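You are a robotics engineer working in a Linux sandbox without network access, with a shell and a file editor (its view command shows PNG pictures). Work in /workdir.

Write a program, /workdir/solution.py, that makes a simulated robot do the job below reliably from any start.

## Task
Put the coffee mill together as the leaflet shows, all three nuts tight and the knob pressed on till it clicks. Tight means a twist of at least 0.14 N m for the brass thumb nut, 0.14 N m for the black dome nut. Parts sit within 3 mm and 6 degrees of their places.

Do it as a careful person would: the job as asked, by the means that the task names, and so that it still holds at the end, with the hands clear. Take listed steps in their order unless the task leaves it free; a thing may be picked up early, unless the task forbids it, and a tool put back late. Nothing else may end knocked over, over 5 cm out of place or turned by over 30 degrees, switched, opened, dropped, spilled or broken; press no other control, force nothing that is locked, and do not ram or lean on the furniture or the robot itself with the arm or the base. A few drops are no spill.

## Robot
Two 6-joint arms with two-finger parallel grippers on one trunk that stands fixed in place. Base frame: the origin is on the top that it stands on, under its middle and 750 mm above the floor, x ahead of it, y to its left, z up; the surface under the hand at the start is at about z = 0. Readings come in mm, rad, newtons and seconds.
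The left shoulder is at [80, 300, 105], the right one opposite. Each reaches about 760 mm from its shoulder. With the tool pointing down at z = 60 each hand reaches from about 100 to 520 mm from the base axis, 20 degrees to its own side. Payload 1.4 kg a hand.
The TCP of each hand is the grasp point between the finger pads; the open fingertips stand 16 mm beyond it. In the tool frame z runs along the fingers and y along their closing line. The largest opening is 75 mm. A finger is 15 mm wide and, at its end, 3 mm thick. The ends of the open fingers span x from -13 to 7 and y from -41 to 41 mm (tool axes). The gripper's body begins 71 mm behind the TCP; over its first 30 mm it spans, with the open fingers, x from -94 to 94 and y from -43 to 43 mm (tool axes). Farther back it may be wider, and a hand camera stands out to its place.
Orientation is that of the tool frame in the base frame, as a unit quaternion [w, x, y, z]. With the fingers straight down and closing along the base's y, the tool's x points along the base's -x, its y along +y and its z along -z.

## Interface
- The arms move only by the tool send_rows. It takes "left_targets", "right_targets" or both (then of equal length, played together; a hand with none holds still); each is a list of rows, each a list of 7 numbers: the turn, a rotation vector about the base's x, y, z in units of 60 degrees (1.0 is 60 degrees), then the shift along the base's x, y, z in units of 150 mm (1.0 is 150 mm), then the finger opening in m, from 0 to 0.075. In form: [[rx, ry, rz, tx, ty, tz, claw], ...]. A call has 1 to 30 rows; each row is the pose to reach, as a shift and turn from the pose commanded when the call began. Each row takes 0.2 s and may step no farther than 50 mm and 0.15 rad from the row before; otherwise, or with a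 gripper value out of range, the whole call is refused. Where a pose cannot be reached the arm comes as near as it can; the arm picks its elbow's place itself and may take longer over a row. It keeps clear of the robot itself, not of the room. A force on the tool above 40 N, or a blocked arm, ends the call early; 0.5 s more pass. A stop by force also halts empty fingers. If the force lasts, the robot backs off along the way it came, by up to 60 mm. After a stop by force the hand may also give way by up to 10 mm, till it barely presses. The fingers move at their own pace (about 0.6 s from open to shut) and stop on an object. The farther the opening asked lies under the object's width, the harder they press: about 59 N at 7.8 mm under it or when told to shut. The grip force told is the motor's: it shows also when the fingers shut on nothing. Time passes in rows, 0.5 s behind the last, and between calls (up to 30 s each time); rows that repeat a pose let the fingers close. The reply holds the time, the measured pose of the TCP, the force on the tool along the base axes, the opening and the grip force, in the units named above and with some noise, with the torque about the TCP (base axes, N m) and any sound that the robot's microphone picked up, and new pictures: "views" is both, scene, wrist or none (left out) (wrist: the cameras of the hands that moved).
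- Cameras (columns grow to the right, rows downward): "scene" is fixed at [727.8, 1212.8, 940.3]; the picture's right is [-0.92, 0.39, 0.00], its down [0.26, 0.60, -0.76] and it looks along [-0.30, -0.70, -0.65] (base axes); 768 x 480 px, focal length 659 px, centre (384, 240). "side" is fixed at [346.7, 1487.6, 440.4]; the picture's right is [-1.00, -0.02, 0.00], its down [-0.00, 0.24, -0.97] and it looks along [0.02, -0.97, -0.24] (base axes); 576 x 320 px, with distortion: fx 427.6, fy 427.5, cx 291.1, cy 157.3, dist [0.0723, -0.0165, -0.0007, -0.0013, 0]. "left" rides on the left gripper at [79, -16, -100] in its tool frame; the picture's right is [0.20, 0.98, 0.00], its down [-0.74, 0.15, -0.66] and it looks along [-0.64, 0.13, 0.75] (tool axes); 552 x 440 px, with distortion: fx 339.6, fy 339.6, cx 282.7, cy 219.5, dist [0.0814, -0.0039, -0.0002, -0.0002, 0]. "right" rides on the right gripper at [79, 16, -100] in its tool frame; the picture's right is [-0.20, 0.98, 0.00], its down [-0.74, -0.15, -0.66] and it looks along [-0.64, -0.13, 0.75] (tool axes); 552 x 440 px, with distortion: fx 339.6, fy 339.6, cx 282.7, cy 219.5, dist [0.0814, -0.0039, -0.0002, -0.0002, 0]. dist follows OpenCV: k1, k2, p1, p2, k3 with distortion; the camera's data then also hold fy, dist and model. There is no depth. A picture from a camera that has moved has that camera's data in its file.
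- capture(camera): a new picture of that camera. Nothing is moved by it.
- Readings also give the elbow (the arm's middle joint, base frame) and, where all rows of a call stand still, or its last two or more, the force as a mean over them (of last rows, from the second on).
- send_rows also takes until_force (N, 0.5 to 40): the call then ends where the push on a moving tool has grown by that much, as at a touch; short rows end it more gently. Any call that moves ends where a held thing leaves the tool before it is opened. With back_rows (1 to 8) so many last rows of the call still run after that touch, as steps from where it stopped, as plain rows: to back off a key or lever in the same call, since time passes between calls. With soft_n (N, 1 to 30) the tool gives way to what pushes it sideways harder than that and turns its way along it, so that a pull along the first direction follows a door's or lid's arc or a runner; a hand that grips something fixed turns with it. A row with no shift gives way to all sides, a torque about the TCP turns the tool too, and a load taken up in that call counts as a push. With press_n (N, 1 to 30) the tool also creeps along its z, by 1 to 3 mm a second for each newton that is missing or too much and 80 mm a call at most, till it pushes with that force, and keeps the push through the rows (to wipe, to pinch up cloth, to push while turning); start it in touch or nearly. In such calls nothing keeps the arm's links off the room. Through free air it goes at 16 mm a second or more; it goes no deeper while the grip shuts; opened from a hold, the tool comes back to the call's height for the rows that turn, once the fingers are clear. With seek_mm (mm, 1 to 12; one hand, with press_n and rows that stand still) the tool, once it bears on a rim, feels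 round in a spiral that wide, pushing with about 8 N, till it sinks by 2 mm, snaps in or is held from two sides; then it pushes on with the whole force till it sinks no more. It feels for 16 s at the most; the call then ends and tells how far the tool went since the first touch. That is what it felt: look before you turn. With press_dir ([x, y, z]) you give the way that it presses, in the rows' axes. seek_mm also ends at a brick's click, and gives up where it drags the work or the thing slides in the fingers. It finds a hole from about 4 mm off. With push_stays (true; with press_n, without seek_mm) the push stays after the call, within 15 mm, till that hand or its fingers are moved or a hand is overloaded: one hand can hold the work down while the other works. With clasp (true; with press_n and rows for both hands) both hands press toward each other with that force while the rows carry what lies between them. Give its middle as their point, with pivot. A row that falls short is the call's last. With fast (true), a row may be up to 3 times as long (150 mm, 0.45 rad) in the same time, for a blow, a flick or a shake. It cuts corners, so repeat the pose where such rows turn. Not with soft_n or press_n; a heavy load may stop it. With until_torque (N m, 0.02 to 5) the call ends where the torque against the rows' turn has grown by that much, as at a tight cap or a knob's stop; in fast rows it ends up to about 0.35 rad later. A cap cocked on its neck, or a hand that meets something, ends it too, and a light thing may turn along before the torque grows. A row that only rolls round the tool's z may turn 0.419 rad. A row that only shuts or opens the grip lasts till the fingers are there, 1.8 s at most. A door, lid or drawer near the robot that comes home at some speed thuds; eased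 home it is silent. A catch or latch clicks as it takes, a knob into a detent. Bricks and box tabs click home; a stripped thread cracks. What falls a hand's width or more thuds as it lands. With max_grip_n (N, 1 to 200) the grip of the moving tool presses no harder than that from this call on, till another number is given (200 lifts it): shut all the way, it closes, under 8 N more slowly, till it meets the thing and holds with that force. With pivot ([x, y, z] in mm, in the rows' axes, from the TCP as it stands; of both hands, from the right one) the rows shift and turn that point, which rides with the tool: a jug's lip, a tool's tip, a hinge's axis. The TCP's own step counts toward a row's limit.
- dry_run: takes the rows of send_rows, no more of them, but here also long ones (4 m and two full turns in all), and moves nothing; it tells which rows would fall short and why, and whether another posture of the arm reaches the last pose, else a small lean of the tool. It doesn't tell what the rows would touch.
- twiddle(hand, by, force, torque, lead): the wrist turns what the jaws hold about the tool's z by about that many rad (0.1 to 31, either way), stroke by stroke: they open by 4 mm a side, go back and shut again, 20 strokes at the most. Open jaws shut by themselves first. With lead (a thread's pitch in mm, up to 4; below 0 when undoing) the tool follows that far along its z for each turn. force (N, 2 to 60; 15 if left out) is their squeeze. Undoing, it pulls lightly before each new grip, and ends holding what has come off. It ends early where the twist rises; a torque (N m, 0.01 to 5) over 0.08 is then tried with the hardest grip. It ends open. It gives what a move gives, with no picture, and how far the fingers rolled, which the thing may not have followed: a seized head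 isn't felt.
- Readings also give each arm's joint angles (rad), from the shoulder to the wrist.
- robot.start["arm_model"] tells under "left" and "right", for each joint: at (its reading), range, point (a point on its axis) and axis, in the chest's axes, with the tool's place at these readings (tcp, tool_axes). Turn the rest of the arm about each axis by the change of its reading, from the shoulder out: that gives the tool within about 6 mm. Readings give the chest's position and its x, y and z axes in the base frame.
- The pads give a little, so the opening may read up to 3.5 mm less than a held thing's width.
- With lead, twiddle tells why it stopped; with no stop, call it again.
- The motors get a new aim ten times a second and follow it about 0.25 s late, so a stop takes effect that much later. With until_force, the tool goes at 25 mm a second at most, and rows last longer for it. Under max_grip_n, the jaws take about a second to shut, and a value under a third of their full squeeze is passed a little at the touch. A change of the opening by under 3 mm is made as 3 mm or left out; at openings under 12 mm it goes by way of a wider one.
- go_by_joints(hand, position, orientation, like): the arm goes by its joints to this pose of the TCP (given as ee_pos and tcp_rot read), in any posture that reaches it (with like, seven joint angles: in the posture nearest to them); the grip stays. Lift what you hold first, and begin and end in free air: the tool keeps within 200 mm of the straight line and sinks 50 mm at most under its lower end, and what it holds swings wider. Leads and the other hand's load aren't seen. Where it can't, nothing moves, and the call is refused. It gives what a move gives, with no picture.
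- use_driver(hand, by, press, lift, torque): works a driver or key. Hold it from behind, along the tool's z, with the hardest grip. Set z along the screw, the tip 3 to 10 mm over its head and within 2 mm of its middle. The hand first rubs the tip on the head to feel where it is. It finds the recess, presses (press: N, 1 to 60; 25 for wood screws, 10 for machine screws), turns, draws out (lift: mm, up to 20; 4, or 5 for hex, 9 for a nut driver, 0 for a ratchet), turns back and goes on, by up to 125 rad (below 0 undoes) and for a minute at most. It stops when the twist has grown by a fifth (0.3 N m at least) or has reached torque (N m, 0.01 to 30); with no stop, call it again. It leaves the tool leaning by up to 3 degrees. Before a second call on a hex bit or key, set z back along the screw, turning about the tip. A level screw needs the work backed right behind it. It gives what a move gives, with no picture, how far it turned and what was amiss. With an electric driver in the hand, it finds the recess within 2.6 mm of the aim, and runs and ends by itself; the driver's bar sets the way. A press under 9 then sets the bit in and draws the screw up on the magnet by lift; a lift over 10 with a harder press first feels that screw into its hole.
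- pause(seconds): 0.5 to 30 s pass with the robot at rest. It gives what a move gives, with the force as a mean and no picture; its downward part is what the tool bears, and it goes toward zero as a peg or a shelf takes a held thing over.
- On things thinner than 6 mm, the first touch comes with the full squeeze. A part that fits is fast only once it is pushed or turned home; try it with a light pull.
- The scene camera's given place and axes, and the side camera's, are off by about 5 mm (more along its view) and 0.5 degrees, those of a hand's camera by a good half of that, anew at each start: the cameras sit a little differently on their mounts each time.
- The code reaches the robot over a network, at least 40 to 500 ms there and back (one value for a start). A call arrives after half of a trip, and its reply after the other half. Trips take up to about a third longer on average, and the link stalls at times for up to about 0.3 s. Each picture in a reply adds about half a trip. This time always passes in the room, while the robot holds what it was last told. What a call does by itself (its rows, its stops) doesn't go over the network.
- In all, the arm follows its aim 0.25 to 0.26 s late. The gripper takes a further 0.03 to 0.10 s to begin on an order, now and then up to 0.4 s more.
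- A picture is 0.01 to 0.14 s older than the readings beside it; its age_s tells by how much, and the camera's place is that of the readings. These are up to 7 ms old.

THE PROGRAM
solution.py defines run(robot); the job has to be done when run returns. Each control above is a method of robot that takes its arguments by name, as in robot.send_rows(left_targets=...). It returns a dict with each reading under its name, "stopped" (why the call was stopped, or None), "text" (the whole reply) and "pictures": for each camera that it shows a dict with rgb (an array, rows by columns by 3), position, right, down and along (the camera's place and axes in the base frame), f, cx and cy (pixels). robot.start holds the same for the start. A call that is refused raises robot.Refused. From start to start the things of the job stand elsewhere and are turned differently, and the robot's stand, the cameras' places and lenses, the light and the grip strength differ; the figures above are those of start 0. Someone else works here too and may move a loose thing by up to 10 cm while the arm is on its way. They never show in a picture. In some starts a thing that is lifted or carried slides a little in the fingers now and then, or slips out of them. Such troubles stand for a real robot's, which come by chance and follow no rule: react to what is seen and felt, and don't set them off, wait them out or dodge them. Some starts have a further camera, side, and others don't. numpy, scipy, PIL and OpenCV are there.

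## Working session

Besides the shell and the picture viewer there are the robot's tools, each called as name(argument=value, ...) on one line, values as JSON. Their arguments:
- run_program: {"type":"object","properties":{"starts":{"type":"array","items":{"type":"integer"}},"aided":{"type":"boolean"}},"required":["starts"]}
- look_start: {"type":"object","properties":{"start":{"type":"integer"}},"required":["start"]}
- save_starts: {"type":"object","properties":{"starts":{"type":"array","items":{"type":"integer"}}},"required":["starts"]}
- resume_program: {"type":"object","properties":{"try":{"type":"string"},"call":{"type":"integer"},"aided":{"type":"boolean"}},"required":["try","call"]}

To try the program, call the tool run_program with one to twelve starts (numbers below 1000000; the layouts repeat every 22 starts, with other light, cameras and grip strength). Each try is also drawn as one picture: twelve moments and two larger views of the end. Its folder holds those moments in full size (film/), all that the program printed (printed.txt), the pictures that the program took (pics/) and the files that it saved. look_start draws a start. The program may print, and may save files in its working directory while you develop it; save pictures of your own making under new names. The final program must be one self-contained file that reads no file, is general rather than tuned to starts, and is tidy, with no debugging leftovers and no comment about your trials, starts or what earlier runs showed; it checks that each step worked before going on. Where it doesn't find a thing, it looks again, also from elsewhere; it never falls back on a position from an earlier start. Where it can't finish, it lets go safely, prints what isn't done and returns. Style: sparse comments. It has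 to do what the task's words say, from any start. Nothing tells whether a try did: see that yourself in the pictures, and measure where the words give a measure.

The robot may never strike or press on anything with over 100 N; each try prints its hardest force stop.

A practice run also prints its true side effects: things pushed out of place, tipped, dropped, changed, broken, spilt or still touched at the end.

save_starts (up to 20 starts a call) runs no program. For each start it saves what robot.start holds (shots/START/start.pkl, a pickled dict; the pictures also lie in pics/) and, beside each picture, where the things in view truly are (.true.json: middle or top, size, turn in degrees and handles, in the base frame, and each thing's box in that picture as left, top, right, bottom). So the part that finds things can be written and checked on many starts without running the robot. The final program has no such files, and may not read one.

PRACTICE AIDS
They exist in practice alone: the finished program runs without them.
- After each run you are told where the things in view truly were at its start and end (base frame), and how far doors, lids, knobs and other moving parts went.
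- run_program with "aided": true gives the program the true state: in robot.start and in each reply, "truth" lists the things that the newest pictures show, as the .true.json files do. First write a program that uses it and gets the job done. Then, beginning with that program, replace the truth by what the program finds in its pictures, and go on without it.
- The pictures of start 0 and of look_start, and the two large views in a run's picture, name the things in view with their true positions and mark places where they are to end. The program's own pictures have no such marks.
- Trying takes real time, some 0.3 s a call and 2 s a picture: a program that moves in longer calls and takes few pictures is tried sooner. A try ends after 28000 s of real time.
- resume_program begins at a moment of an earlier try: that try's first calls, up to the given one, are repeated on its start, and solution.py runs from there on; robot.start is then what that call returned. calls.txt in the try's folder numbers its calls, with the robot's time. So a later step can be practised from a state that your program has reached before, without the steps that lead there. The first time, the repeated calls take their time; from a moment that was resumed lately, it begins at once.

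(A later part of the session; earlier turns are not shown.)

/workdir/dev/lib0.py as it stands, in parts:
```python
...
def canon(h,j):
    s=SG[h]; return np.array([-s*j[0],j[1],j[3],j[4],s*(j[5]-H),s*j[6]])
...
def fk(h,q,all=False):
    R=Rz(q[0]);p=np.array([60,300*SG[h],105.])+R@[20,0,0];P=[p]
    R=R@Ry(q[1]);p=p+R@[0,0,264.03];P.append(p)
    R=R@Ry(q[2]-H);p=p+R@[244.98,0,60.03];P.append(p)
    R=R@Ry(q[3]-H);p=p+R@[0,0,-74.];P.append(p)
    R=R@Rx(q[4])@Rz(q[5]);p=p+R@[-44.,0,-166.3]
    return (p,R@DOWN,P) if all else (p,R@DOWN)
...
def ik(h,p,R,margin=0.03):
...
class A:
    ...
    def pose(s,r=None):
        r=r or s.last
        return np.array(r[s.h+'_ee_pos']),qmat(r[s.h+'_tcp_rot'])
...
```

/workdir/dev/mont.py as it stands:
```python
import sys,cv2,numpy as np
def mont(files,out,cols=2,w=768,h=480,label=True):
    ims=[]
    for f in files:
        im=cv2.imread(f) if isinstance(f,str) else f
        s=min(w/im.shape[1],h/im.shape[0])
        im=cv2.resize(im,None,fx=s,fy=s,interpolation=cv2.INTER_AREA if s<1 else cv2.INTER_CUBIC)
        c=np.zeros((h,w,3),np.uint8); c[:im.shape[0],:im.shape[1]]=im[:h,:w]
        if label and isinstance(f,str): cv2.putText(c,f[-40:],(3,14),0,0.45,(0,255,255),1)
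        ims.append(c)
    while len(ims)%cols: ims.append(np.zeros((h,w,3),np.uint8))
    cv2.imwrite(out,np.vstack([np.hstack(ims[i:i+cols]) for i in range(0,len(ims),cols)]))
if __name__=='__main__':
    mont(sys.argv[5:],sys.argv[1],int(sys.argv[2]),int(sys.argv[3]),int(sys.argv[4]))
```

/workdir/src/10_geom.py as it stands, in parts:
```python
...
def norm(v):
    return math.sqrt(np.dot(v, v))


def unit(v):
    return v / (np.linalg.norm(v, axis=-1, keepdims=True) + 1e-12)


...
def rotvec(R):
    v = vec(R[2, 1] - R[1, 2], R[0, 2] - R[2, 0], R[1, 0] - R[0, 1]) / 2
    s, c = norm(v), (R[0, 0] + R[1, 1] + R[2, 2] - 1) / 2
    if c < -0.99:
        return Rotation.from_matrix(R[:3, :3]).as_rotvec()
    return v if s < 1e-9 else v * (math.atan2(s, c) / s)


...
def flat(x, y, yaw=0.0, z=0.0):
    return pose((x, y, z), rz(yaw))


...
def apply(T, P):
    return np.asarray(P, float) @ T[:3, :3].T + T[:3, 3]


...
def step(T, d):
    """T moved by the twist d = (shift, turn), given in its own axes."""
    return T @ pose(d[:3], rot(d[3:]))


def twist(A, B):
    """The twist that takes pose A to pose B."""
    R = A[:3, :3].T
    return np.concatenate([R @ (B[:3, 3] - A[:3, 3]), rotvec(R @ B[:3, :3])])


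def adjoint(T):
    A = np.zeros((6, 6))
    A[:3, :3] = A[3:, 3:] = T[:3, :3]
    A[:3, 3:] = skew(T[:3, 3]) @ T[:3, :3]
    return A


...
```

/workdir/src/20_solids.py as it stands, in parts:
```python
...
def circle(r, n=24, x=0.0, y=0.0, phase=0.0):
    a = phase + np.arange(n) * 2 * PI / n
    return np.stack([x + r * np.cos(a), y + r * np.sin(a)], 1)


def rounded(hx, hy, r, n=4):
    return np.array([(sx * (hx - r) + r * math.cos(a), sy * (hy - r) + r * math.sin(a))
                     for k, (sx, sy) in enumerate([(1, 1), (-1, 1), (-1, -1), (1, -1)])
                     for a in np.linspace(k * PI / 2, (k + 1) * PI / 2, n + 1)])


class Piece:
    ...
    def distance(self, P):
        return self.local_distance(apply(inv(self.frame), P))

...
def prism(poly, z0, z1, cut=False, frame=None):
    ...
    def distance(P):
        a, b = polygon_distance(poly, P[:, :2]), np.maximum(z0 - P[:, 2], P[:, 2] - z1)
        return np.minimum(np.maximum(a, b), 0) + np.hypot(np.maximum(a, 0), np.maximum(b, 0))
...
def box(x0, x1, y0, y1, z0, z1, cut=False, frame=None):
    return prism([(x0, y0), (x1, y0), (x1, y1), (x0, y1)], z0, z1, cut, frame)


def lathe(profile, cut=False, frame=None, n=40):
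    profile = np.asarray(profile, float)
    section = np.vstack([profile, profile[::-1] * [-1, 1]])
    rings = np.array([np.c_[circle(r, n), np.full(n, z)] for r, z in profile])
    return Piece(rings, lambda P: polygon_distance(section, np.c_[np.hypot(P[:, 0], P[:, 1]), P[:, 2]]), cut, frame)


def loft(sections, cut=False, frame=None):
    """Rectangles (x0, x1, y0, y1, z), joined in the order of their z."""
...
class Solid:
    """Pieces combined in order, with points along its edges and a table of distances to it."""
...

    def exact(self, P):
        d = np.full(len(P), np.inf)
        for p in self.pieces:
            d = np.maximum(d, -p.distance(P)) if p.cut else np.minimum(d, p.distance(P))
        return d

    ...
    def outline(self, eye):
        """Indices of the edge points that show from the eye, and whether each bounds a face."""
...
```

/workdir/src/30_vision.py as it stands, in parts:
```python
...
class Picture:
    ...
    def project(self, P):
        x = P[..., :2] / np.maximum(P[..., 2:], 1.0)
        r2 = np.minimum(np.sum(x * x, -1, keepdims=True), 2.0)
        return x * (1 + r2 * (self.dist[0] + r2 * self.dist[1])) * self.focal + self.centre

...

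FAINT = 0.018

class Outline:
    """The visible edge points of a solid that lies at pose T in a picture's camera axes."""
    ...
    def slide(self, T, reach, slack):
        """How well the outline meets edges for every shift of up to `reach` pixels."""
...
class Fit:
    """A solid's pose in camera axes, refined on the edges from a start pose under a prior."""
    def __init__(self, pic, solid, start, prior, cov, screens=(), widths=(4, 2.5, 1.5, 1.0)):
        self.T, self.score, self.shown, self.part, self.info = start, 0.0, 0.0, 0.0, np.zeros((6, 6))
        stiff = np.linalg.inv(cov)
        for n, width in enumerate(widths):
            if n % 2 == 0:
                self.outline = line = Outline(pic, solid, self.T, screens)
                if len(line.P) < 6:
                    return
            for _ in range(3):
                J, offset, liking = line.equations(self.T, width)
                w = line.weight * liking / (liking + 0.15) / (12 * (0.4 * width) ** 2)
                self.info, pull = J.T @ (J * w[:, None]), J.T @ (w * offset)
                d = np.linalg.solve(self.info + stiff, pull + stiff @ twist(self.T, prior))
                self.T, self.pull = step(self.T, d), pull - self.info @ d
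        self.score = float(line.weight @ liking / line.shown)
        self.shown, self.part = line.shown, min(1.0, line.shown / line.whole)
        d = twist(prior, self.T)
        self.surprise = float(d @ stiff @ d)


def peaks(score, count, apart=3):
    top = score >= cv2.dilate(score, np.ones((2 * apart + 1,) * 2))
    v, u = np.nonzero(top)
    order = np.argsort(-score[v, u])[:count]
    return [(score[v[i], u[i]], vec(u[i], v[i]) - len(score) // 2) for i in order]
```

View /workdir/view/a.png

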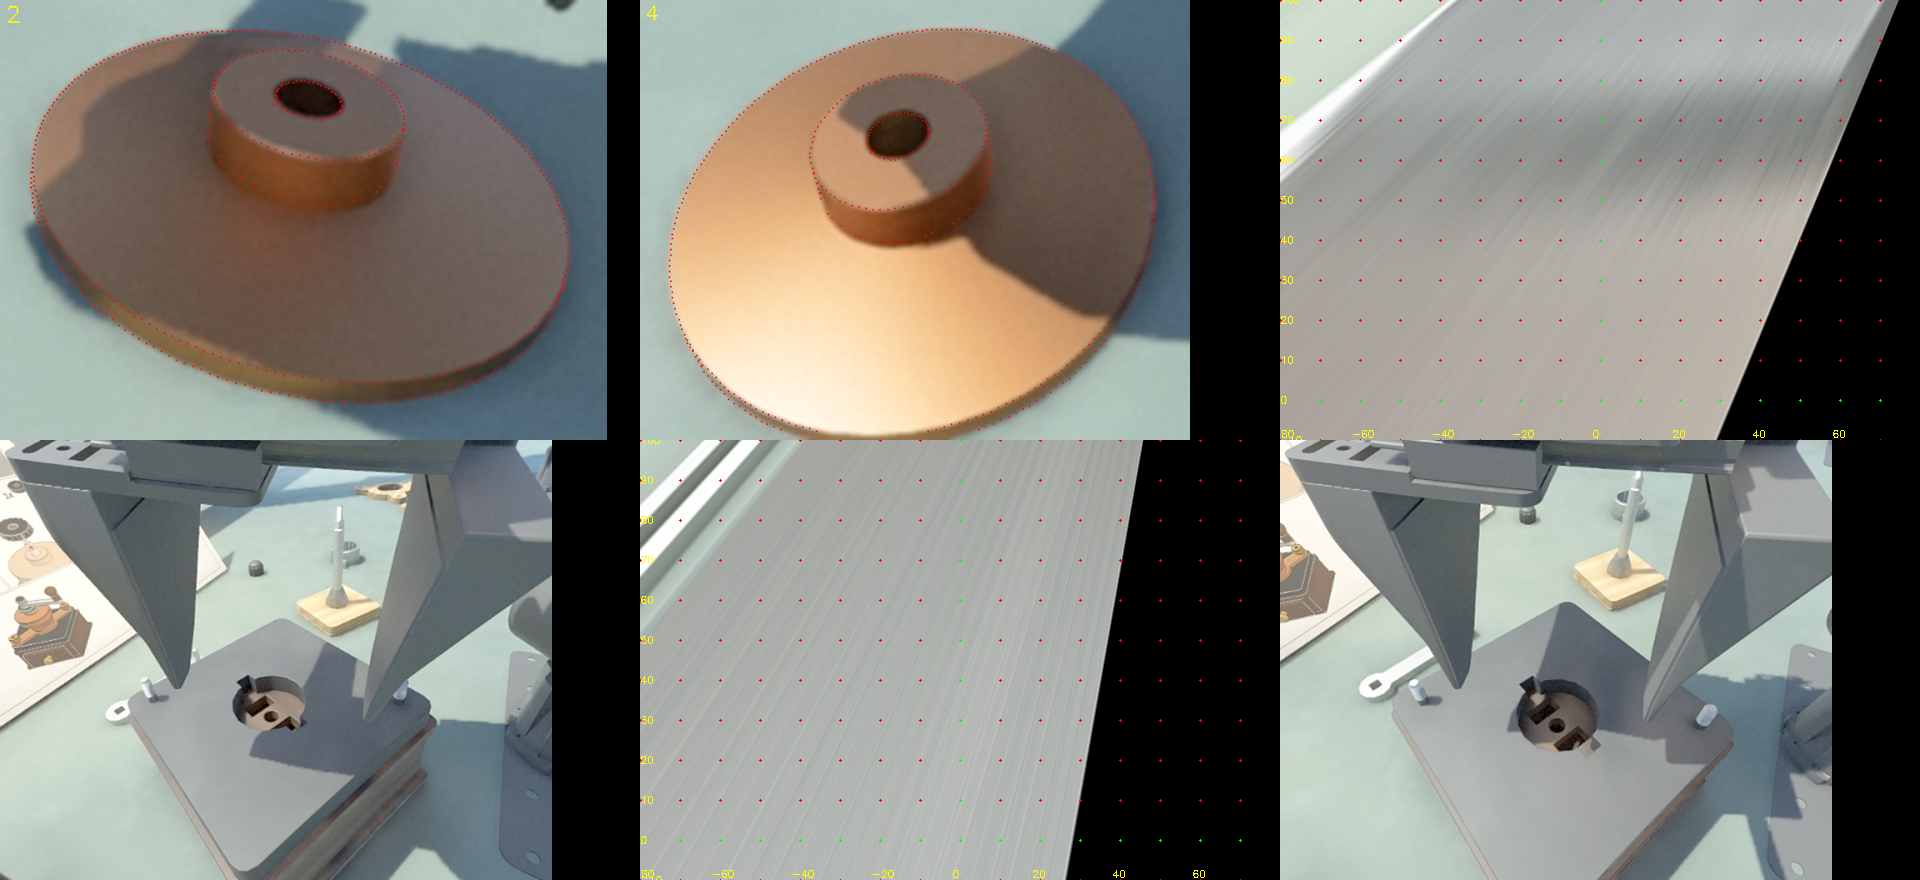

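```bash
cd /workdir
cat > dev/k4.py <<'E'
from S import *
import lib0
L=pickle.load(open('../runs/009_start11/log.pkl','rb'));X=[];Y=[]
for i in range(39,62):
    e=L[i];r=e['r'];q=lib0.canon('left',r['left_joint angles']);qc=lib0.ik('left',e['p'],e['R'],-.3)
    p,R=lib0.fk('left',q);J=np.stack([np.r_[(lib0.fk('left',q+1e-5*a)[0]-p)/1000,rotvec(lib0.fk('left',q+1e-5*a)[1]@R.T)]/1e-5 for a in np.eye(6)],1)
    tau=J.T@np.r_[r['left_force'],r['left_torque']];X.append(q-qc);Y.append(tau)
    if i%2: print(i,e['tag'],((q-qc)*1000).round(),tau)
X=np.array(X);Y=np.array(Y);print((X*Y).sum(0)/(X*X).sum(0))
E
cd dev; python k4.py; python - <<'E'
import pickle,json,glob
d=pickle.load(open('../shots/0/start.pkl','rb'));print([k for k in d]);print([ (j['range']) for j in d['arm_model']['left']['joints']] if 'joints' in d['arm_model']['left'] else d['arm_model']['left'])
for f in sorted(glob.glob('../shots/*/pics/000_scene.true.json'))[:40]:
    T={t['name']:t for t in json.load(open(f))['things']}
    if 'spindle block' in T and 'burr spindle' in T: print(T['spindle block']['yaw'],T['burr spindle']['yaw'],end=' | ')
E
```

```text
39 M [ -0.   6.  -2.  -6.   3. -11.] [ 0.02 -0.05 -0.5  -0.35  0.02  0.03]
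41 M [-9.  1. -4.  5.  3.  8.] [-0.1  -0.11 -0.29  0.09 -0.22  0.07]
43 S [-6. -1.  3.  5.  3.  5.] [-0.01  0.08  0.39  0.23  0.02  0.02]
45 M [-11.   0.   4.   4.   3.  12.] [-0.15  0.25  1.05  0.61 -0.18  0.07]
47 S [-7.  4.  2.  1.  5.  8.] [-0.16  0.07  0.47  0.39 -0.16  0.04]
49 M [-14.   4.   4.  25. -28.  15.] [-0.68  0.18  0.98  0.48 -0.6   0.09]
51 S [-19.  -3.   9.  32. -46.  20.] [-0.56  0.13  1.16  0.78 -0.44  0.06]
53 M [-22.   3.  10.  58. -79.  27.] [-0.91  0.15  1.26  0.93 -0.84  0.13]
55 S [-23.  -3.  11.  72. -93.  27.] [-1.12  0.08  1.02  0.76 -1.07  0.17]
57 M [ -25.   -5.   13.  101. -108.   30.] [-1.13 -0.14  1.01  1.14 -1.09  0.19]
59 S [ -27.   -2.   15.  115. -122.   32.] [-1.38 -0.11  1.36  1.45 -1.36  0.24]
61 S [ -3.   2.  -3.  58. -61.   6.] [-0.07 -0.81 -1.82 -0.05 -0.28 -0.  ]
[ 43.41 -10.92 110.5   11.47  10.8    6.27]
['stopped', 'text', 'time_s', 'left_ee_pos', 'left_tcp_rot', 'left_force', 'left_torque', 'left_width', 'left_grip_force', 'left_joint angles', 'left_elbow', 'right_ee_pos', 'right_tcp_rot', 'right_force', 'right_torque', 'right_width', 'right_grip_force', 'right_joint angles', 'right_elbow', 'chest position', 'chest axes', 'pictures', 'arm_model']
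{'at': [0.00628, 0.44838, 0.0, 1.37183, 1.34111, 1.56643, 0.0082], 'range': [[-2.58309, 3.01942], [-1.53589, 2.05949], [0.0, 0.0], [0.03491, 3.05433], [-1.53589, 1.53589], [0.03491, 3.10669], [-2.05949, 2.05949]], 'point': [[60.0, 300.0, -40.9], [80.0, 299.8, 0.0], [80.0, 299.8, 0.0], [194.5, 299.1, 237.9], [446.7, 297.5, 235.6], [484.7, 297.3, 160.8], [444.5, 297.4, 126.3]], 'axis': [[0.0, 0.0, -1.0], [0.0063, 1.0, 0.0], [0.0, 0.0, 0.0], [0.0063, 1.0, 0.0], [0.0063, 1.0, 0.0], [0.9998, -0.0063, -0.0199], [0.0199, 0.0042, 0.9998]], 'slides': [False, False, False, False, False, False, False], 'tcp': [397.9, 296.8, -3.8], 'tool_axes': [[-0.9998, -0.0019, 0.0199], [-0.0019, 1.0, -0.0042], [-0.0199, -0.0042, -0.9998]]}
-154.0 -154.0 | -120.0 -120.0 | -126.0 -126.0 | -61.0 -61.0 | -146.0 -146.0 | -72.0 -72.0 | -171.0 -171.0 | -126.0 -126.0 | -104.0 -104.0 | -154.0 -154.0 | -126.0 -126.0 | -163.0 -163.0 | -130.0 -130.0 | -163.0 -163.0 | -129.0 -129.0 | -138.0 -138.0 | -120.0 -120.0 | -126.0 -126.0 | -61.0 -61.0 | -146.0 -146.0 | -130.0 -130.0 | -129.0 -129.0 | -138.0 -138.0 | 
```

```bash
cd /workdir
cat > src/25_parts.py <<'E'
# ---------------------------------------------------------------- the kit, each part upright with its foot at z = 0

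STUD = 52.0
STUD_TOP = 93.0
PLATE = 77.0
POCKET = 63.0
FRONT = -66.0
SILL = 10.0
CRANK = 85.0
SPINDLE_TOP = 105.0
FORWARD = pose(R=rx(PI / 2))
DIAGONAL = flat(0, 0, PI / 4)


def kit():
    studs = [flat(s * STUD, s * STUD) for s in (1, -1)]
    body = [prism(rounded(66, 66, 8), POCKET, PLATE), box(-66, 66, FRONT, 66, SILL, 55),
            prism(rounded(69.5, 69.5, 5.7, 2), 55, POCKET), prism(rounded(69.5, 69.5, 5.7, 2), 0, SILL),
            box(-46, 46, FRONT, 46, SILL, 48, True), prism(circle(22.4, 16), POCKET, PLATE, True),
            box(-28.1, 28.1, -5.15, 5.15, POCKET, PLATE, True), rod(4.64, 48, POCKET, True),
            box(7.6, 17.3, -9.2, 9.2, 48, POCKET, True), box(-17.3, -7.6, -9.2, 9.2, 48, POCKET, True)]
    body += [rod(3, PLATE, STUD_TOP, frame=at) for at in studs]
    drawer = [box(-44.85, 44.85, 0, 107.85, 0, 35.9), box(-40, 40, 0, 103, 4.3, 35.9, True),
              box(-52, 52, -7.8, 0, 0, 41.8),
              lathe([(4, 7.8), (4, 19), (8.3, 21), (8.3, 25), (5.5, 27.5)], frame=pose((0, 0, 21.3)) @ FORWARD)]
    ring = [rod(21, 0, 21.8, n=40), box(-26.8, 26.8, -4.1, 4.1, 0, 11.7), lathe([(13.1, 0), (16.45, 21.8)], True)]
    spindle = [rod(4, -8, 0), lathe([(12.1, 0), (12.4, 5.9), (6.5, 20.4)]), rod(4.92, 20.4, 84),
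               box(-3.35, 3.35, -3.35, 3.35, 84, 92.4), rod(2.75, 92.4, SPINDLE_TOP)]
    block = [prism(rounded(35, 35, 6, 3), 0, 14)]
    ear = [(30, -14)] + [(73.54 + 11.7 * math.sin(a), -11.7 * math.cos(a)) for a in np.linspace(0, PI, 7)] + [(30, 14)]
    hopper = [rod(34.3, 0, 4.3, n=20), prism(np.vstack([ear, np.negative(ear)]), 0, 4.3, frame=DIAGONAL),
              lathe([(25.8, 4.3), (40.8, 36.3), (40.8, 46)]), lathe([(18.2, 0), (37.6, 36.3), (37.6, 46)], True),
              box(-38, 38, -2.4, 2.4, 38.1, 46), rod(9.6, 36.6, 46), rod(5.8, 36.6, 46, True)]
    hopper += [rod(3.9, 0, 4.3, True, at) for at in studs]
    nut = [rod(7, 0, 5.1), rod(10.95, 5.1, 15), rod(3.8, 0, 15, True)]
    lid = [lathe([(41, 0), (41, 2.7), (14.9, 6.4), (14.9, 13.6)]), rod(5.2, 0, 13.6, True)]
    wheel = [rod(19.6, 0, 9.7, n=40), rod(5.8, 0, 9.7, True)]
    crank = [rod(11.75, 0, 7.4, n=14), rod(8.9, 0, 7.4, frame=flat(CRANK, 0), n=14), box(0, CRANK, -7, 7, 0, 7.4),
             rod(2.95, 7.4, 23.2, frame=flat(CRANK, 0)), box(-4, 4, -4, 4, 0, 7.4, True)]
    dome = [lathe([(10.7, 0), (10.7, 12.5), (9, 16.4), (5.1, 19.2), (0.5, 20)])]
    knob = [lathe([(9.9, 0), (9.9, 18.4), (14.4, 26.7), (13.9, 31.5), (12.6, 34.4), (6.9, 38.4), (0.5, 40)]),
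            rod(3.5, 0, 16, True)]
    easel = [prism([(0, 0), (135, 265), (193, 0)], -210, 210, frame=pose((0, -96.5, 0), np.eye(3)[[2, 0, 1]]))]
    return {"body": Solid(body, 2, 1.5), "drawer": Solid(drawer, 2, 1.5), "ring": Solid(ring, turns=2),
            "spindle": Solid(spindle, 1, 0.8, turns=4), "block": Solid(block, 2, 1.5, turns=4),
            "hopper": Solid(hopper, 1.6, 1.2, turns=2), "nut": Solid(nut, 1, 0.8, turns=0),
            "lid": Solid(lid, turns=0), "wheel": Solid(wheel, turns=0), "crank": Solid(crank),
            "dome": Solid(dome, 1, 0.8, turns=0), "knob": Solid(knob, turns=0), "easel": Solid(easel, 6, 6)}


# ---------------------------------------------------------------- the gripper, in tool axes

TIP = 15.0
OPEN = 75.0
FINGER = [(-75, 5.6, 3.95, 23, -64), (-63.5, 5.7, 3.05, 22.9, -48.7), (-30.8, 5.8, 0.95, 7.25, -11.2),
          (-5.4, 5.9, -0.5, 2.6, 14.7)]
SLIDE = (-94, 6, -48, 48, -95, -62)


def finger(side, width=0.0):
    sections = [(x0, x1, *sorted((side * y0, side * y1)), z) for x0, x1, y0, y1, z in FINGER]
    return loft(sections, frame=pose((0, side * width / 2, 0)))


def finger_skin():
    x0, x1, y0, y1, z = np.array(FINGER).T
    points = []
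    for level in (14.7, 12, 8, 4, 0, -5, -11, -18, -26, -35, -45, -55):
        a, b, c, d = (np.interp(level, z, v) for v in (x0, x1, y0, y1))
        points += [(x, y, level) for x in np.linspace(a, b, 4 if level > 5 else 6) for y in (c, d)]
    return np.array(points)


E
cat > src/40_belief.py <<'E'
# ---------------------------------------------------------------- what is believed, and how surely

NODES = 44


class Uncertain:
    """A pose together with how it depends on the errors of all nodes."""

    def __init__(self, T, J=None):
        self.T, self.J = T, np.zeros((6, 6 * NODES)) if J is None else J

    def __matmul__(self, other):
        if isinstance(other, Uncertain):
            return Uncertain(self.T @ other.T, adjoint(inv(other.T)) @ self.J + other.J)
        return Uncertain(self.T @ other, adjoint(inv(other)) @ self.J)

    def inverse(self):
        return Uncertain(inv(self.T), -adjoint(self.T) @ self.J)


class Node:
    def __init__(self, index):
        self.at, self.T, self.total = slice(6 * index, 6 * index + 6), np.eye(4), np.zeros(6)

    def value(self):
        U = Uncertain(self.T)
        U.J[:, self.at] = np.eye(6)
        return U


class Belief:
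    """A Kalman filter over poses: the links of both arms, the cameras and all things."""

    def __init__(self):
        self.nodes, self.cov = [], np.zeros((6 * NODES, 6 * NODES))

    def add(self, cov, T=None):
        node = Node(len(self.nodes))
        self.nodes.append(node)
        self.reset(node, node.T if T is None else T, cov)
        return node

    def reset(self, node, T, cov):
        self.assign(node, Uncertain(T))
        self.loosen(node, cov)

    def assign(self, node, U):
        rows = U.J @ self.cov
        node.T, self.cov[node.at], self.cov[:, node.at] = U.T, rows, rows.T
        self.cov[node.at, node.at] = rows @ U.J.T

    def loosen(self, node, cov):
        self.cov[node.at, node.at] += cov

    def fade(self, node, keep, cov):
        U = node.value()
        self.assign(node, Uncertain(step(np.eye(4), keep * twist(np.eye(4), node.T)), keep * U.J))
        self.loosen(node, (1 - keep ** 2) * cov)

    def spread(self, U):
        return U.J @ self.cov @ U.J.T

    def surprise(self, U, T, info, pull=0.0):
        S = self.spread(U)
        g = pull + info @ twist(U.T, T)
        return float(g @ np.linalg.pinv(info + info @ S @ info, 1e-12, True) @ g)

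    def update(self, U, T, info, pull=0.0):
        """Take in that U was measured as T, with this information matrix."""
        across = self.cov @ U.J.T
        gain = across @ np.linalg.inv(np.eye(6) + info @ U.J @ across)
        change = gain @ (pull + info @ twist(U.T, T))
        self.cov -= gain @ info @ across.T
        self.cov = (self.cov + self.cov.T) / 2
        for node in self.nodes:
            node.T, node.total = step(node.T, change[node.at]), node.total + change[node.at]

    def tell(self, U, T, mm, deg):
        self.update(U, T, np.diag(1 / np.diag(spread(mm, deg))))


E
cat > src/50_arm.py <<'E'
# ---------------------------------------------------------------- the arms

DOWN = np.diag([-1.0, 1.0, -1.0])
UPPER, FORE, CROOK = 264.03, math.hypot(244.98, 60.03), math.atan2(60.03, 244.98)
FLANGE = pose((-44, 0, -166.3), DOWN)
STIFFNESS = vec(80, 80, 80, 10.5, 10.5, 10) * 1000
FRICTION = vec(2, 3, 4, 4, 4, 5) / 1000
LEVER = vec(350, 350, 350, 240, 170, 90)
WANDER = adjoint(pose((0, 0, -80))) @ spread(0.9, 0.25) @ adjoint(pose((0, 0, -80))).T
FREE = np.inf
RAISED = vec(0, -0.15, 1.2, 1.1, 0, 0)


class Stuck(Exception):
    """A step could not be done."""


def links(q):
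    a, b, c, d = rz(q[0]), ry(q[1]), ry(q[2] - PI / 2), ry(q[3] - PI / 2)
    return [pose(a[:, 0] * 20, a), pose(b[:, 2] * UPPER, b), pose(c @ (244.98, 0, 60.03), c), pose(d[:, 2] * -74, d),
            pose(R=rx(q[4])), pose(R=rz(q[5])) @ FLANGE]


def sag_terms(q):
    """Rows of: link, axis and how much of each unknown sag this posture brings about."""
    lean, fore = q[1] + q[2] + q[3] - PI, math.sin(q[1] + q[2] - CROOK)
    return [(0, 2, q[0]), (1, 1, math.sin(q[1])), (1, 1, fore), (2, 1, fore), (3, 1, math.sin(lean)),
            (4, 0, math.cos(lean) * math.sin(q[4]))]


def hand_turn(heading, lean=0.0, bank=0.0):
    """Tool axes for fingers that point down, leant forward along the heading and banked across it."""
    return rz(heading) @ ry(-lean) @ rz(bank) @ DOWN


def quaternion_turn(q):
    return Rotation.from_quat(np.roll(q, -1)).as_matrix()


class Arm:
    """One arm. Joint values q are as read; poses are where the tool truly is believed to be."""

    def __init__(self, robot, name, belief):
        self.robot, self.name, self.belief = robot, name, belief
        self.side = 1 if name == "left" else -1
        start = robot.start
        model = start["arm_model"][name]
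        self.base = pose(np.add(start["chest position"], [*model["point"][0][:2], 0]).round())
        self.lo, self.hi = np.sort([self.from_readings(v) for v in np.transpose(model["range"])], 0)
        self.errors = [belief.add(spread(mm, deg)) for mm, deg in (
            ((7, 7, 3), (0.5, 0.8, 1.3)), ((4, 1, 2), (0.3, 1.3, 0.3)), (2, (0.3, 1.3, 0.3)),
            ((3, 1, 2), (0.3, 2.2, 0.3)), (1.5, (2.2, 0.3, 0.3)), (1, (0.3, 0.3, 2.2)), ((1.5, 1.5, 3), 0.3))]
        self.sag = belief.add(spread(vec(0.25, 0.6, 0.5) * DEG, (0.5, 0.6, 0.6)))
        self.wander = belief.add(WANDER)
        self.read(start)
        self.aim, self.bias, self.visited, self.opening, self.held = self.q, np.zeros(6), self.q, OPEN, None
        mount = inv(self.forward(self.q)) @ Picture(start["pictures"][name]).given
        self.given_mount, self.mount = mount, belief.add(spread((1.9, 1.9, 3.5), 0.35), mount)

    def from_readings(self, j):
        return vec(-self.side * j[0], j[1], j[3], j[4], self.side * (j[5] - PI / 2), self.side * j[6])

    def read(self, reply):
        q = self.from_readings(reply[self.name + "_joint angles"])
        J = self.jacobian(q)[:3]
        miss = np.subtract(reply[self.name + "_ee_pos"], self.forward(q)[:3, 3])
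        self.q = q + J.T @ np.linalg.solve(J @ J.T + 1e4 * np.eye(3), miss)
        self.width, self.squeeze = reply[self.name + "_width"], reply[self.name + "_grip_force"]
        self.reply = reply

    def frames(self, q, corrected=False):
        T, out = self.base, []
        bend = np.zeros((7, 3))
        if corrected:
            for (link, axis, share), size in zip(sag_terms(q), self.sag.total):
                bend[link, axis] += share * size
        for k, link in enumerate(links(q) + [np.eye(4)]):
            if corrected:
                T = T @ self.errors[k].T @ pose(R=rot(bend[k])) if k < 5 else T @ self.errors[k].T
            out.append(T)
            T = T @ link
        return out

    def forward(self, q):
        return self.frames(q)[-1]

    def jacobian(self, q, point=None):
        frames = np.array(self.frames(q))
        axes = frames[range(6), :3, (2, 1, 1, 1, 0, 2)]
        point = frames[-1, :3, 3] if point is None else point
        return np.vstack([np.cross(axes, point - frames[:6, :3, 3]).T, axes.T])

    def backward(self, T):
        wrist = apply(T, (-44, 0, -166.3)) - self.base[:3, 3]
        swing = math.atan2(wrist[1], wrist[0])
        M = rz(-swing) @ T[:3, :3] @ DOWN
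        lean = math.atan2(M[0, 2], M[2, 2])
        x, z = math.hypot(wrist[0], wrist[1]) - 20 + 74 * math.sin(lean), wrist[2] + 74 * math.cos(lean)
        far = min(max(math.hypot(x, z), 60), UPPER + FORE - 1e-3)
        shoulder = math.atan2(x, z) - math.acos((UPPER ** 2 + far ** 2 - FORE ** 2) / (2 * UPPER * far))
        elbow = PI + CROOK - math.acos((UPPER ** 2 + FORE ** 2 - far ** 2) / (2 * UPPER * FORE))
        return vec(swing, shoulder, elbow, lean + PI - shoulder - elbow, -math.asin(min(1, max(-1, M[1, 2]))),
                   math.atan2(M[1, 0], M[1, 1]))

    def leeway(self, q):
        return min((q - self.lo).min(), (self.hi - q).min(), q[2] - CROOK - 0.12)

    def place(self, q):
        return self.frames(q, True)[-1] @ self.wander.T

    def solve(self, T, margin=0.02):
        """The joint values that bring the tool to T, or None."""
        guess = T
        for n in range(3):
            q = self.backward(guess)
            if self.leeway(q) < margin - (0.2, 0.02, 0)[n]:
                return None
            if n < 2:
                guess = T @ inv(self.place(q)) @ self.forward(q)
        return q

    def tool(self):
        moved = norm((self.q - self.visited) * LEVER)
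        self.belief.fade(self.wander, math.exp(-moved / 700), WANDER)
        self.visited = self.q
        frames = self.frames(self.q, True)
        U, back = Uncertain(frames[-1]), inv(frames[-1])
        for node, T in zip(self.errors, frames):
            U.J[:, node.at] = adjoint(back @ T)
        for k, (link, axis, share) in enumerate(sag_terms(self.q)):
            U.J[:, self.sag.at.start + k] = share * U.J[:, self.errors[link].at.start + 3 + axis]
        return U @ self.wander.value()

    def camera(self):
        return self.tool() @ self.mount.value()

    @property
    def T(self):
        return self.place(self.q)

    def send(self, aims, **options):
        """Play joint aims as rows. False if the call ended early."""
        rows, origin = [], self.forward(self.aim)
        aims = [np.clip(q, self.lo + 0.004, self.hi - 0.004) for q in aims]
        for q in aims:
            T = self.forward(q)
            turn, shift = rotvec(T[:3, :3] @ origin[:3, :3].T) / (60 * DEG), (T[:3, 3] - origin[:3, 3]) / 150
            rows.append([*map(float, turn), *map(float, shift), self.opening / 1000])
        self.read(self.robot.send_rows(**{self.name + "_targets": rows}, **options))
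        whole = not self.reply["stopped"] and "out of reach" not in self.reply["text"]
        self.aim = aims[-1] if whole else self.q
        return whole

    def play(self, aims, pace=40.0, **options):
        """Go through joint aims, at most `pace` mm a row."""
        rows, q = [], self.aim
        for goal in aims:
            n = max(1, math.ceil(norm((goal - q) * LEVER) / (1.5 * pace)))
            while True:
                way = [q + (goal - q) * k / n for k in range(n + 1)]
                poses = [self.forward(v) for v in way]
                steps = np.array([twist(a, b) for a, b in zip(poses, poses[1:])])
                worst = max(np.linalg.norm(steps[:, :3], axis=1).max() / pace,
                            np.linalg.norm(steps[:, 3:], axis=1).max() / min(0.14, 0.04 + pace / 100))
                if worst <= 1:
                    break
                n = max(n + 1, math.ceil(n * worst))
            rows, q = rows + way[1:], goal
        rows.append(rows[-1])
        return all(self.send(rows[k:k + 30], **options) for k in range(0, len(rows), 30))

    def follow(self, path, pace=40.0, **options):
        """Go through joint values, aiming past each by what friction and load hold back."""
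        aims = [b + self.bias + FRICTION * np.tanh((b - a) / 0.002) for a, b in zip([self.q] + path, path)]
        return self.play(aims, pace, **options)

    def straight(self, start, goal, gap=12.0, margin=0.01):
        """Joint values along the straight way between two poses, or None."""
        w = rotvec(goal[:3, :3] @ start[:3, :3].T)
        d = goal[:3, 3] - start[:3, 3]
        n = max(1, math.ceil(max(norm(d), 150 * norm(w)) / gap))
        path = []
        for k in range(1, n + 1):
            path.append(self.solve(pose(start[:3, 3] + d * k / n, rot(w * k / n) @ start[:3, :3]), margin))
            if path[-1] is None:
                return None
        return path

    def line(self, goal, pace=12.0, **options):
        path = self.straight(self.T, goal, max(pace, 6.0) * 0.95, 0.005)
        if path is None:
            raise Stuck(f"the {self.name} hand cannot reach")
        return self.follow(path, pace, **options)

    def miss(self, goal, point):
        return apply(goal, point) - apply(self.T, point)

    def settle(self, goal, within=0.5, point=(0, 0, 10), tries=8, upright=0.5):
        """Nudge the aim till a point of the tool is where the goal has it; height counts by `upright`."""
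        for _ in range(tries):
            if norm(self.miss(goal, point) * (1, 1, upright)) < within and norm(twist(self.T, goal)[3:]) < 0.02:
                return True
            q = self.solve(goal, 0.005)
            if q is None:
                return False
            error = np.clip(q - self.q, -0.03, 0.03)
            lead = np.clip(self.aim - self.q, -0.05, 0.05)
            wanted = self.bias + 0.7 * FRICTION * np.tanh(error / 0.001)
            lead = np.where((wanted - lead) * error > 0, wanted, lead)
            self.play([self.q + lead + 0.8 * error])
            self.bias = np.clip(self.bias + 0.15 * (self.aim - self.q - self.bias), -0.03, 0.03)
        return False

    def yielded(self, wrench, point=None):
        """How far the aim must lead the joints to press with this force (N) and torque (N mm) at a point."""
        J = self.jacobian(self.q, None if point is None else apply(self.forward(self.q), point))
        return J.T @ wrench / STIFFNESS

    def jaws(self, opening, **options):
        self.opening = float(min(max(opening, 0.0), OPEN))
        self.send([self.aim] * 4, **options)


E
sed -i 's/^FAINT = 0.018$/FAINT = 0.018/' src/30_vision.py; cd dev; cat > t1.py <<'E'
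from S import *
import lib0
class R: start=pickle.load(open('../shots/0/start.pkl','rb'))
t=time.time();K=kit();print(time.time()-t)
for n,s in K.items():
    t=time.time();s.distance(np.zeros((1,3)));print(n,len(s.P),s.lo,s.hi,'%.1f'%(time.time()-t))
b=Belief()
for h in('left','right'):
    a=Arm(R,h,b);print(a.base[:3,3],a.lo,a.hi,a.q,a.forward(a.q)[:3,3],R.start[h+'_ee_pos'],a.solve(a.T)-a.q,a.given_mount[:3,3])
    print(np.sqrt(np.diag(b.spread(a.tool())))*[1,1,1,57,57,57])
t=time.time();[a.solve(a.T) for _ in range(100)];print(time.time()-t)
E
python t1.py
```

```text
0.20341730117797852
body 4122 [-69.5 -69.5   0. ] [69.5 69.5 93. ] 1.4
drawer 1758 [-52.  -27.5   0. ] [ 52.   107.85  41.8 ] 0.1
ring 1992 [-26.8 -21.    0. ] [26.8 21.  21.8] 0.0
spindle 3484 [-12.4 -12.4  -8. ] [ 12.4  12.4 105. ] 0.1
block 392 [-35. -35.   0.] [35. 35. 14.] 0.0
hopper 4684 [-63.3 -63.3   0. ] [63.3 63.3 46. ] 0.7
nut 1032 [-10.95 -10.95   0.  ] [10.95 10.95 15.  ] 0.0
lid 2264 [-41. -41.   0.] [41.  41.  13.6] 0.0
wheel 912 [-19.6 -19.6   0. ] [19.6 19.6  9.7] 0.0
crank 942 [-11.75 -11.46   0.  ] [93.9  11.46 23.2 ] 0.1
dome 1440 [-10.7 -10.7   0. ] [10.7 10.7 20. ] 0.0
knob 2624 [-14.4 -14.4   0. ] [14.4 14.4 40. ] 0.0
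easel 468 [-210.   -96.5    0. ] [210.   96.5 265. ] 0.0
[ 60. 300. 105.] [-3.02 -1.54  0.03 -1.54 -1.54 -2.06] [2.58 2.06 3.05 1.54 1.54 2.06] [-0.01  0.45  1.37  1.34 -0.    0.01] [397.93 296.79 101.27] [397.9, 296.8, 101.3] [ 0.  0. -0.  0.  0. -0.] [ 78.13 -15.75 -99.87]
[14.29 13.11 12.12  2.35  3.11  2.64]
[  60. -300.  105.] [-2.58 -1.54  0.03 -1.54 -1.54 -2.06] [3.02 2.06 3.05 1.54 1.54 2.06] [ 0.21  0.45  1.3   1.42  0.   -0.21] [ 388.9  -220.41  119.19] [388.9, -220.4, 119.2] [-0. -0.  0.  0. -0.  0.] [  79.35   15.96 -100.55]
[14.11 13.13 12.09  2.39  3.08  2.64]
0.038559675216674805
```

```bash
cd /workdir; cat > src/60_world.py <<'E'
# ---------------------------------------------------------------- the table and what is on it

SEEN = 0.56
ON_TABLE = spread((3, 3, 0.1), (0.1, 0.1, 3))
SKIN = finger_skin()
MIDWAY = vec(0, -0.05, 1.05, 1.5, 0, 0)


def about(point, cov):
    A = adjoint(pose(point))
    return A @ cov @ A.T


class Thing:
    """A part, or the easel. Its pose counts from its parent: an arm, another thing or the table (None)."""

    def __init__(self, belief, name, solid):
        self.belief, self.name, self.solid = belief, name, solid
        self.node, self.parent, self.known, self.done = belief.add(ON_TABLE), None, False, False
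        self.slack = ON_TABLE
        self.skin = solid.P[np.unique(np.round(solid.P / 6), axis=0, return_index=True)[1]]

    def tool(self):
        return self.node.value() if self.parent is None else self.parent.tool() @ self.node.value()

    @property
    def T(self):
        return self.node.T if self.parent is None else self.parent.T @ self.node.T

    @property
    def middle(self):
        return apply(self.T, self.solid.middle)

    def hang(self, parent, slack):
        U = self.tool()
        self.belief.assign(self.node, U if parent is None else parent.tool().inverse() @ U)
        self.parent, self.slack = parent, slack

    def put(self, T, cov, parent=None, slack=ON_TABLE):
        self.belief.reset(self.node, T, cov)
        self.parent, self.slack, self.known = parent, slack, True


def balls(arm, q, width):
    """Middles and radii of balls that cover an arm; the hand's come first, and their number."""
    frames = arm.frames(q, True)
    y, half = -17.0 * arm.side, max(32.0, width / 2 + 8)
    hand = [(a, b, -79, 19) for a in (-78, -55, -32, -10) for b in np.linspace(-half, half, 5)]
    hand += [(87, y, -107, 21), (50, y, -112, 10), (15, y, -118, 10), (-44, 0, -118, 32), (-44, 0, -160, 32)]
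    fingers = [np.c_[(SKIN + (0, width / 2, 0)) * (1, s, 1), np.zeros(len(SKIN))] for s in (1, -1)]
    hand = np.vstack(fingers + [hand])
    shoulder, elbow, wrist = (frames[k][:3, 3] for k in (1, 2, 3))
    P = np.vstack([apply(frames[6] @ arm.wander.T, hand[:, :3]), apply(frames[4], [(45, 0, 0), (70, 0, 0), (0, 0, 38)]),
                   np.linspace(wrist, elbow, 6), np.linspace(elbow, shoulder, 6)[1:4]])
    return P, np.r_[hand[:, 3], 33, 33, 33, 38, [42] * 8], len(hand) + 2


def segment_distance(P, a, b):
    t = np.clip((P - a) @ (b - a) / ((b - a) @ (b - a)), 0, 1)
    return np.linalg.norm(P - a - t[:, None] * (b - a), axis=1)


class World:
    def __init__(self, robot):
        self.robot, self.belief, self.solids = robot, Belief(), kit()
        self.left, self.right = self.arms = [Arm(robot, name, self.belief) for name in ("left", "right")]
        names = ["easel", "body", "drawer", "hopper", "lid", "block", "spindle", "crank", "ring", "wheel", "knob",
                 "dome", "nut 1", "nut 2"]
        self.things = {name: Thing(self.belief, name, self.solids[name.split()[0]]) for name in names}
        self.fixed = {name: self.belief.add(spread((4, 4, 8), 0.5), Picture(data).given)
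                      for name, data in robot.start["pictures"].items() if name not in ("left", "right")}
        self.fingers = [Solid([finger(s)], 2) for s in (1, -1)]
        self.slide = Solid([box(*SLIDE)], 8, 4)
        self.jaws = Solid([finger(1, OPEN), finger(-1, OPEN)], 1)
        self.jaws.keep_edges(self.jaws.P[:, 2] > np.where(self.jaws.P[:, 0] > 0, -48, -40))
        self.rng = np.random.default_rng(1)

    def __getitem__(self, name):
        return self.things[name]

    def other(self, arm):
        return self.right if arm is self.left else self.left

    # ------------------------------------------------------------ room to move

    def obstacles(self, arm=None, skip=()):
        return [(t.solid, t.T) for t in self.things.values()
                if t.known and t not in skip and (arm is None or t.parent is not arm)]

    def room(self, arm, path, width, load=None, obstacles=None, floor=0.0):
        """The least gap between the arm, with a load (thing, pose in the tool), and anything else."""
        gap, points, radii = np.inf, [], []
        post = arm.base[:3, 3]
        for q in path:
            P, r, hand = balls(arm, q, width)
            if load:
                extra = apply(arm.place(q) @ load[1], load[0].skin)
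                P, r, hand = np.vstack([extra, P]), np.r_[np.zeros(len(extra)), r], hand + len(extra)
            own = np.minimum(segment_distance(P[:hand], post * (1, 1, 0), post) - 44,
                             segment_distance(P[:hand], post, P[-4]) - 36)
            gap = min(gap, (own - r[:hand]).min())
            points.append(P)
            radii.append(r)
        P, r = np.vstack(points), np.concatenate(radii)
        other = self.other(arm)
        Q, s, _ = balls(other, other.q, other.width)
        Q, s = np.vstack([Q[s > 0], other.T[:3, 3], other.base[:3, 3]]), np.r_[s[s > 0], 45, 60]
        near = np.all((P > Q.min(0) - 150) & (P < Q.max(0) + 150), 1)
        if near.any():
            gap = min(gap, (np.linalg.norm(P[near, None] - Q, axis=2) - s - r[near, None]).min() - 10)
        gap = min(gap, (P[:, 2] - r).min() - floor, (np.hypot(P[:, 0], P[:, 1]) - r).min() - 52)
        for solid, T in self.obstacles(arm) if obstacles is None else obstacles:
            near = np.linalg.norm(P - apply(T, solid.middle), axis=1) - r < solid.radius + 40
            if near.any():
                gap = min(gap, (solid.distance(apply(inv(T), P[near])) - r[near]).min())
        return gap

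    def carried(self, arm):
        return arm.held and (arm.held, arm.held.node.T)

    def route(self, arm, goal):
        """Joint values to pass on the way to a goal, high above the table where the way is long."""
        width, load, obstacles = max(arm.width, arm.opening), self.carried(arm), self.obstacles(arm)

        def room(*way):
            path = [q for a, b in zip(way, way[1:]) for q in np.linspace(a, b, 2 + int(norm((b - a) * LEVER) / 18))]
            return self.room(arm, path or way, width, load, obstacles)

        def raised(q, t):
            low, high = (v + q * (1, 0, 0, 0, 0, 1) for v in (MIDWAY, RAISED))
            return q + (low - q) * t if t <= 1 else low + (high - low) * (t - 1)

        def lowest(q):
            T = arm.place(q)
            P = apply(T, [(0, 0, TIP), (87, 0, -107)])
            return min(P[0, 2], P[1, 2] - 21, apply(T @ load[1], load[0].skin)[:, 2].min() if load else np.inf)

        ends = room(arm.q), room(goal)
        need = [min(20.0, e - min(2.0, 0.3 * abs(e)) - 0.2) for e in ends]
        short = norm((goal - arm.q) * LEVER) < 160
        if short and room(arm.q, goal) > min(need):
            return [goal]
        levels = (0, 0.2, 0.4, 0.7, 1, 1.3, 1.6, 2)
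        options = []
        for q, least in zip((arm.q, goal), need):
            high = [raised(q, t) for t in levels if t == 2 or lowest(raised(q, t)) > 135]
            options.append([(v, least) for v in high if room(q, v) > least])
        pairs = sorted(itertools.product(*(enumerate(o) for o in options)), key=lambda p: p[0][0] + p[1][0])
        for (_, (a, _)), (_, (b, _)) in pairs:
            if room(a, b) > min(20.0, room(a) - 2, room(b) - 2):
                return [a, b, goal]
        ways = []
        for q, least in zip((arm.q, goal), need):
            for k in range(150):
                via = np.clip(q + self.rng.normal(size=6) * (30 + k) / LEVER, arm.lo + 0.05, arm.hi - 0.05)
                top = raised(via, 2)
                if arm.leeway(via) > 0.03 and room(via) > least and room(q, via, top) > least:
                    ways.append([via, top])
                    break
        if len(ways) == 2 and room(ways[0][1], ways[1][1]) > 10:
            return ways[0] + ways[1][::-1] + [goal]
        raise Stuck(f"no free way for the {arm.name} arm")

    def travel(self, arm, goal):
        for _ in range(3):
            way = self.route(arm, goal)
            if arm.follow([b for a, b in zip([arm.q] + way, way) if b is goal or norm(b - a) > 0.01]):
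                return True
            if norm((goal - arm.q) * LEVER) < 25:
                return True
        return False

    # ------------------------------------------------------------ looking

    def screens(self, camera, arm=None, skip=None):
        """What may hide a thing: (solid, pose in the camera's axes, margin)."""
        back = inv(camera)
        found = [(t.solid, back @ t.T, -0.3 if t.parent or skip and skip.parent else 1.0)
                 for t in self.things.values() if t.known and t is not skip]
        for a in self.arms:
            grow, tool = (0.6 if a is arm else 12), back @ a.T
            found += [(f, tool @ pose((0, s * a.width / 2, 0)), grow) for f, s in zip(self.fingers, (1, -1))]
            found.append((self.slide, tool, grow))
        return found

    def measure(self, pic, camera, thing, arm=None, slack=None, need=SEEN):
        """Refine a thing's pose, and the camera's, on one picture. Gives the fit, or None."""
        slack = thing.slack if slack is None else slack
        U = camera().inverse() @ thing.tool()
        fit = locate(pic, thing.solid, U.T, self.belief.spread(U) + slack, self.screens(camera().T, arm, thing),
                     self.rng)
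        if fit is None or fit.score < need:
            return None
        info, pull = fit.blunted()
        fit.moved = self.belief.surprise(U, fit.T, info, pull) > 18
        if fit.moved:
            self.belief.loosen(thing.node, slack)
        self.belief.update(U, fit.T, info, pull)
        return fit

    def snap(self, arm):
        data = self.robot.capture(camera=arm.name)["pictures"][arm.name]
        pic = Picture(data)
        q = arm.backward(pic.given @ inv(arm.given_mount))
        if norm((q - arm.q) * LEVER) > 0.6:
            arm.q = q
        return pic

    def look(self, arm, *things):
        """Take a picture and refine the given things, after what the hand holds."""
        pic = self.snap(arm)
        order = dict.fromkeys(([arm.held] if arm.held else []) + list(things))
        return {t: self.measure(pic, arm.camera, t, arm) for t in order if t.known}

    def gauge_camera(self, arm, pic):
        """Correct the hand camera's place by the outline of the open fingers."""
        U = arm.mount.value().inverse()
        fit = locate(pic, self.jaws, U.T, self.belief.spread(U) + spread(0.3, 0.1), (), self.rng)
        if fit and fit.score > 0.6:
            self.belief.update(U, fit.T, *fit.blunted())
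            return True
        return False


E
python - <<'E'
s=open('src/20_solids.py').read()
s=s.replace('''    def exact(self, P):''','''    def keep_edges(self, keep):
        self.P, self.T, self.N1, self.N2, self.length, self.sharp = (
            a[keep] for a in (self.P, self.T, self.N1, self.N2, self.length, self.sharp))

    def exact(self, P):''')
open('src/20_solids.py','w').write(s)
s=open('src/30_vision.py').read()
s=s.replace('''        self.T, self.score, self.shown,''','''        self.solid, self.focal = solid, pic.focal[0]
        self.T, self.score, self.shown,''')
s=s.replace('''        self.surprise = float(d @ stiff @ d)
''','''        self.surprise = float(d @ stiff @ d)

    def blunted(self):
        """The fit's information and pull, allowing for the flaws of model and lens."""
        middle = apply(self.T, self.outline.P.mean(0))
        far, size = norm(middle), self.outline.P.std(0).max() * 2 + 1
        pixel, ray = far / self.focal, self.T[:3, :3].T @ unit(middle)
        flaw = 0.08 + 0.1 * pixel
        cov = spread(0.08 + 0.25 * pixel, (0.002 + flaw / size) / DEG)
        cov[:3, :3] += np.outer(ray, ray) * (far * (0.002 + flaw / size)) ** 2
        A = adjoint(pose(self.outline.P.mean(0)))
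        cov = A @ cov @ A.T
        cov[5, 5] += 1e3 * (self.solid.turns == 0)
        soften = np.linalg.inv(np.eye(6) + self.info @ cov)
        info = soften @ self.info
        return (info + info.T) / 2, soften @ self.pull
''')
s+='''

def locate(pic, solid, T, cov, screens, rng):
    """The best fit of a solid that is expected at T, with this covariance; None where it is out of sight."""
    middle = apply(T, solid.middle)
    if middle[2] < 20:
        return None
    screens = [(other, at, grow) for other, at, grow in screens if overlaps(solid, T, other, at)]
    line = Outline(pic, solid, T, screens, 200)
    if len(line.P) < 8 or line.shown < 0.12 * line.whole:
        return None
    P = line.P[::max(1, len(line.P) // 20)]
    uv = pic.project(apply(T, P))
    J = np.stack([(pic.project(apply(step(T, 1e-3 * a), P)) - uv) * 1e3 for a in np.eye(6)], 2)
    H = J.mean(0)
    S = H @ cov @ H.T + np.eye(2)
    gain = cov @ H.T @ np.linalg.inv(S)
    rest = cov - gain @ H @ cov
    blur = math.sqrt(np.einsum("nij,jk,nik->", J, rest, J) / len(P))
    reach = min(70, math.ceil(3 * math.sqrt(np.linalg.eigvalsh(S)[1])))
    values, axes = np.linalg.eigh(rest)
    starts = []
    for k in range(min(24, 1 + int(max(blur - 2, 0) ** 2))):
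        d = axes @ (np.sqrt(np.maximum(values, 0)) * rng.normal(size=6)) * (k > 0)
        line = Outline(pic, solid, step(T, d), screens, 150) if k else line
        for score, shift in peaks(line.slide(step(T, d), reach, 1 if blur < 1.5 else 2), 3):
            starts.append((score - 0.006 * shift @ np.linalg.solve(S, shift), step(T, d + gain @ shift)))
    starts.sort(key=lambda s: -s[0])
    starts = [T] + [start for score, start in starts[:4] if score > 0.7 * starts[0][0]]
    widths = (4, 2.5, 1.5, 1.0) if blur > 1.5 else (2.5, 1.5, 1.2, 1.0)
    fits = [f for f in (Fit(pic, solid, start, T, cov, screens, widths) for start in starts) if f.shown]
    return max(fits, key=lambda f: f.score - 0.004 * f.surprise, default=None)


def overlaps(solid, T, other, at):
    a, b = apply(T, solid.middle), apply(at, other.middle)
    if norm(b) - other.radius > norm(a) + solid.radius:
        return False
    span = sum(math.asin(min(1, r / norm(c))) if r < norm(c) else PI for r, c in ((solid.radius, a), (other.radius, b)))
    return math.acos(min(1, max(-1, unit(a) @ unit(b)))) < span


'''
open('src/30_vision.py','w').write(s)
E
cd dev; cat > t2.py <<'E'
from S import *
class R: start=pickle.load(open('../shots/0/start.pkl','rb'))
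w=World(R);a=w.left
for q in (MIDWAY,RAISED): print(a.forward(q)[:3,3],(PI-q[1:4].sum())/DEG)
for h in w.arms:
  t=time.time();print(w.gauge_camera(h,Picture(R.start['pictures'][h.name])),twist(h.given_mount,h.mount.T)*[1,1,1,57,57,57],np.sqrt(np.diag(w.belief.spread(h.mount.value())))*[1,1,1,57,57,57],time.time()-t)
t=time.time();print(w.room(a,[a.q]*20,75),time.time()-t)
for r,z,l in((270,250,28),(260,230,25),(280,250,30)): print(a.solve(pose((60+r,300,z),hand_turn(0,l*DEG))))
E
python t2.py
```

```text
[349.08 300.   332.73] 36.76055121729419
[400.2  300.   371.68] 56.81407404687298
True [ 1.75  1.61 -1.64  0.01 -0.24  0.1 ] [0.43 0.41 0.46 0.18 0.18 0.17] 0.9638872146606445
True [ 1.43 -0.39  1.19  0.08  0.66 -0.5 ] [0.42 0.41 0.46 0.18 0.18 0.17] 0.21516776084899902
86.33170049216315 0.005811214447021484
[ 0.   -0.18  1.5   1.33 -0.    0.  ]
[ 0.   -0.2   1.59  1.31 -0.    0.  ]
[ 0.   -0.18  1.51  1.28 -0.    0.  ]
```

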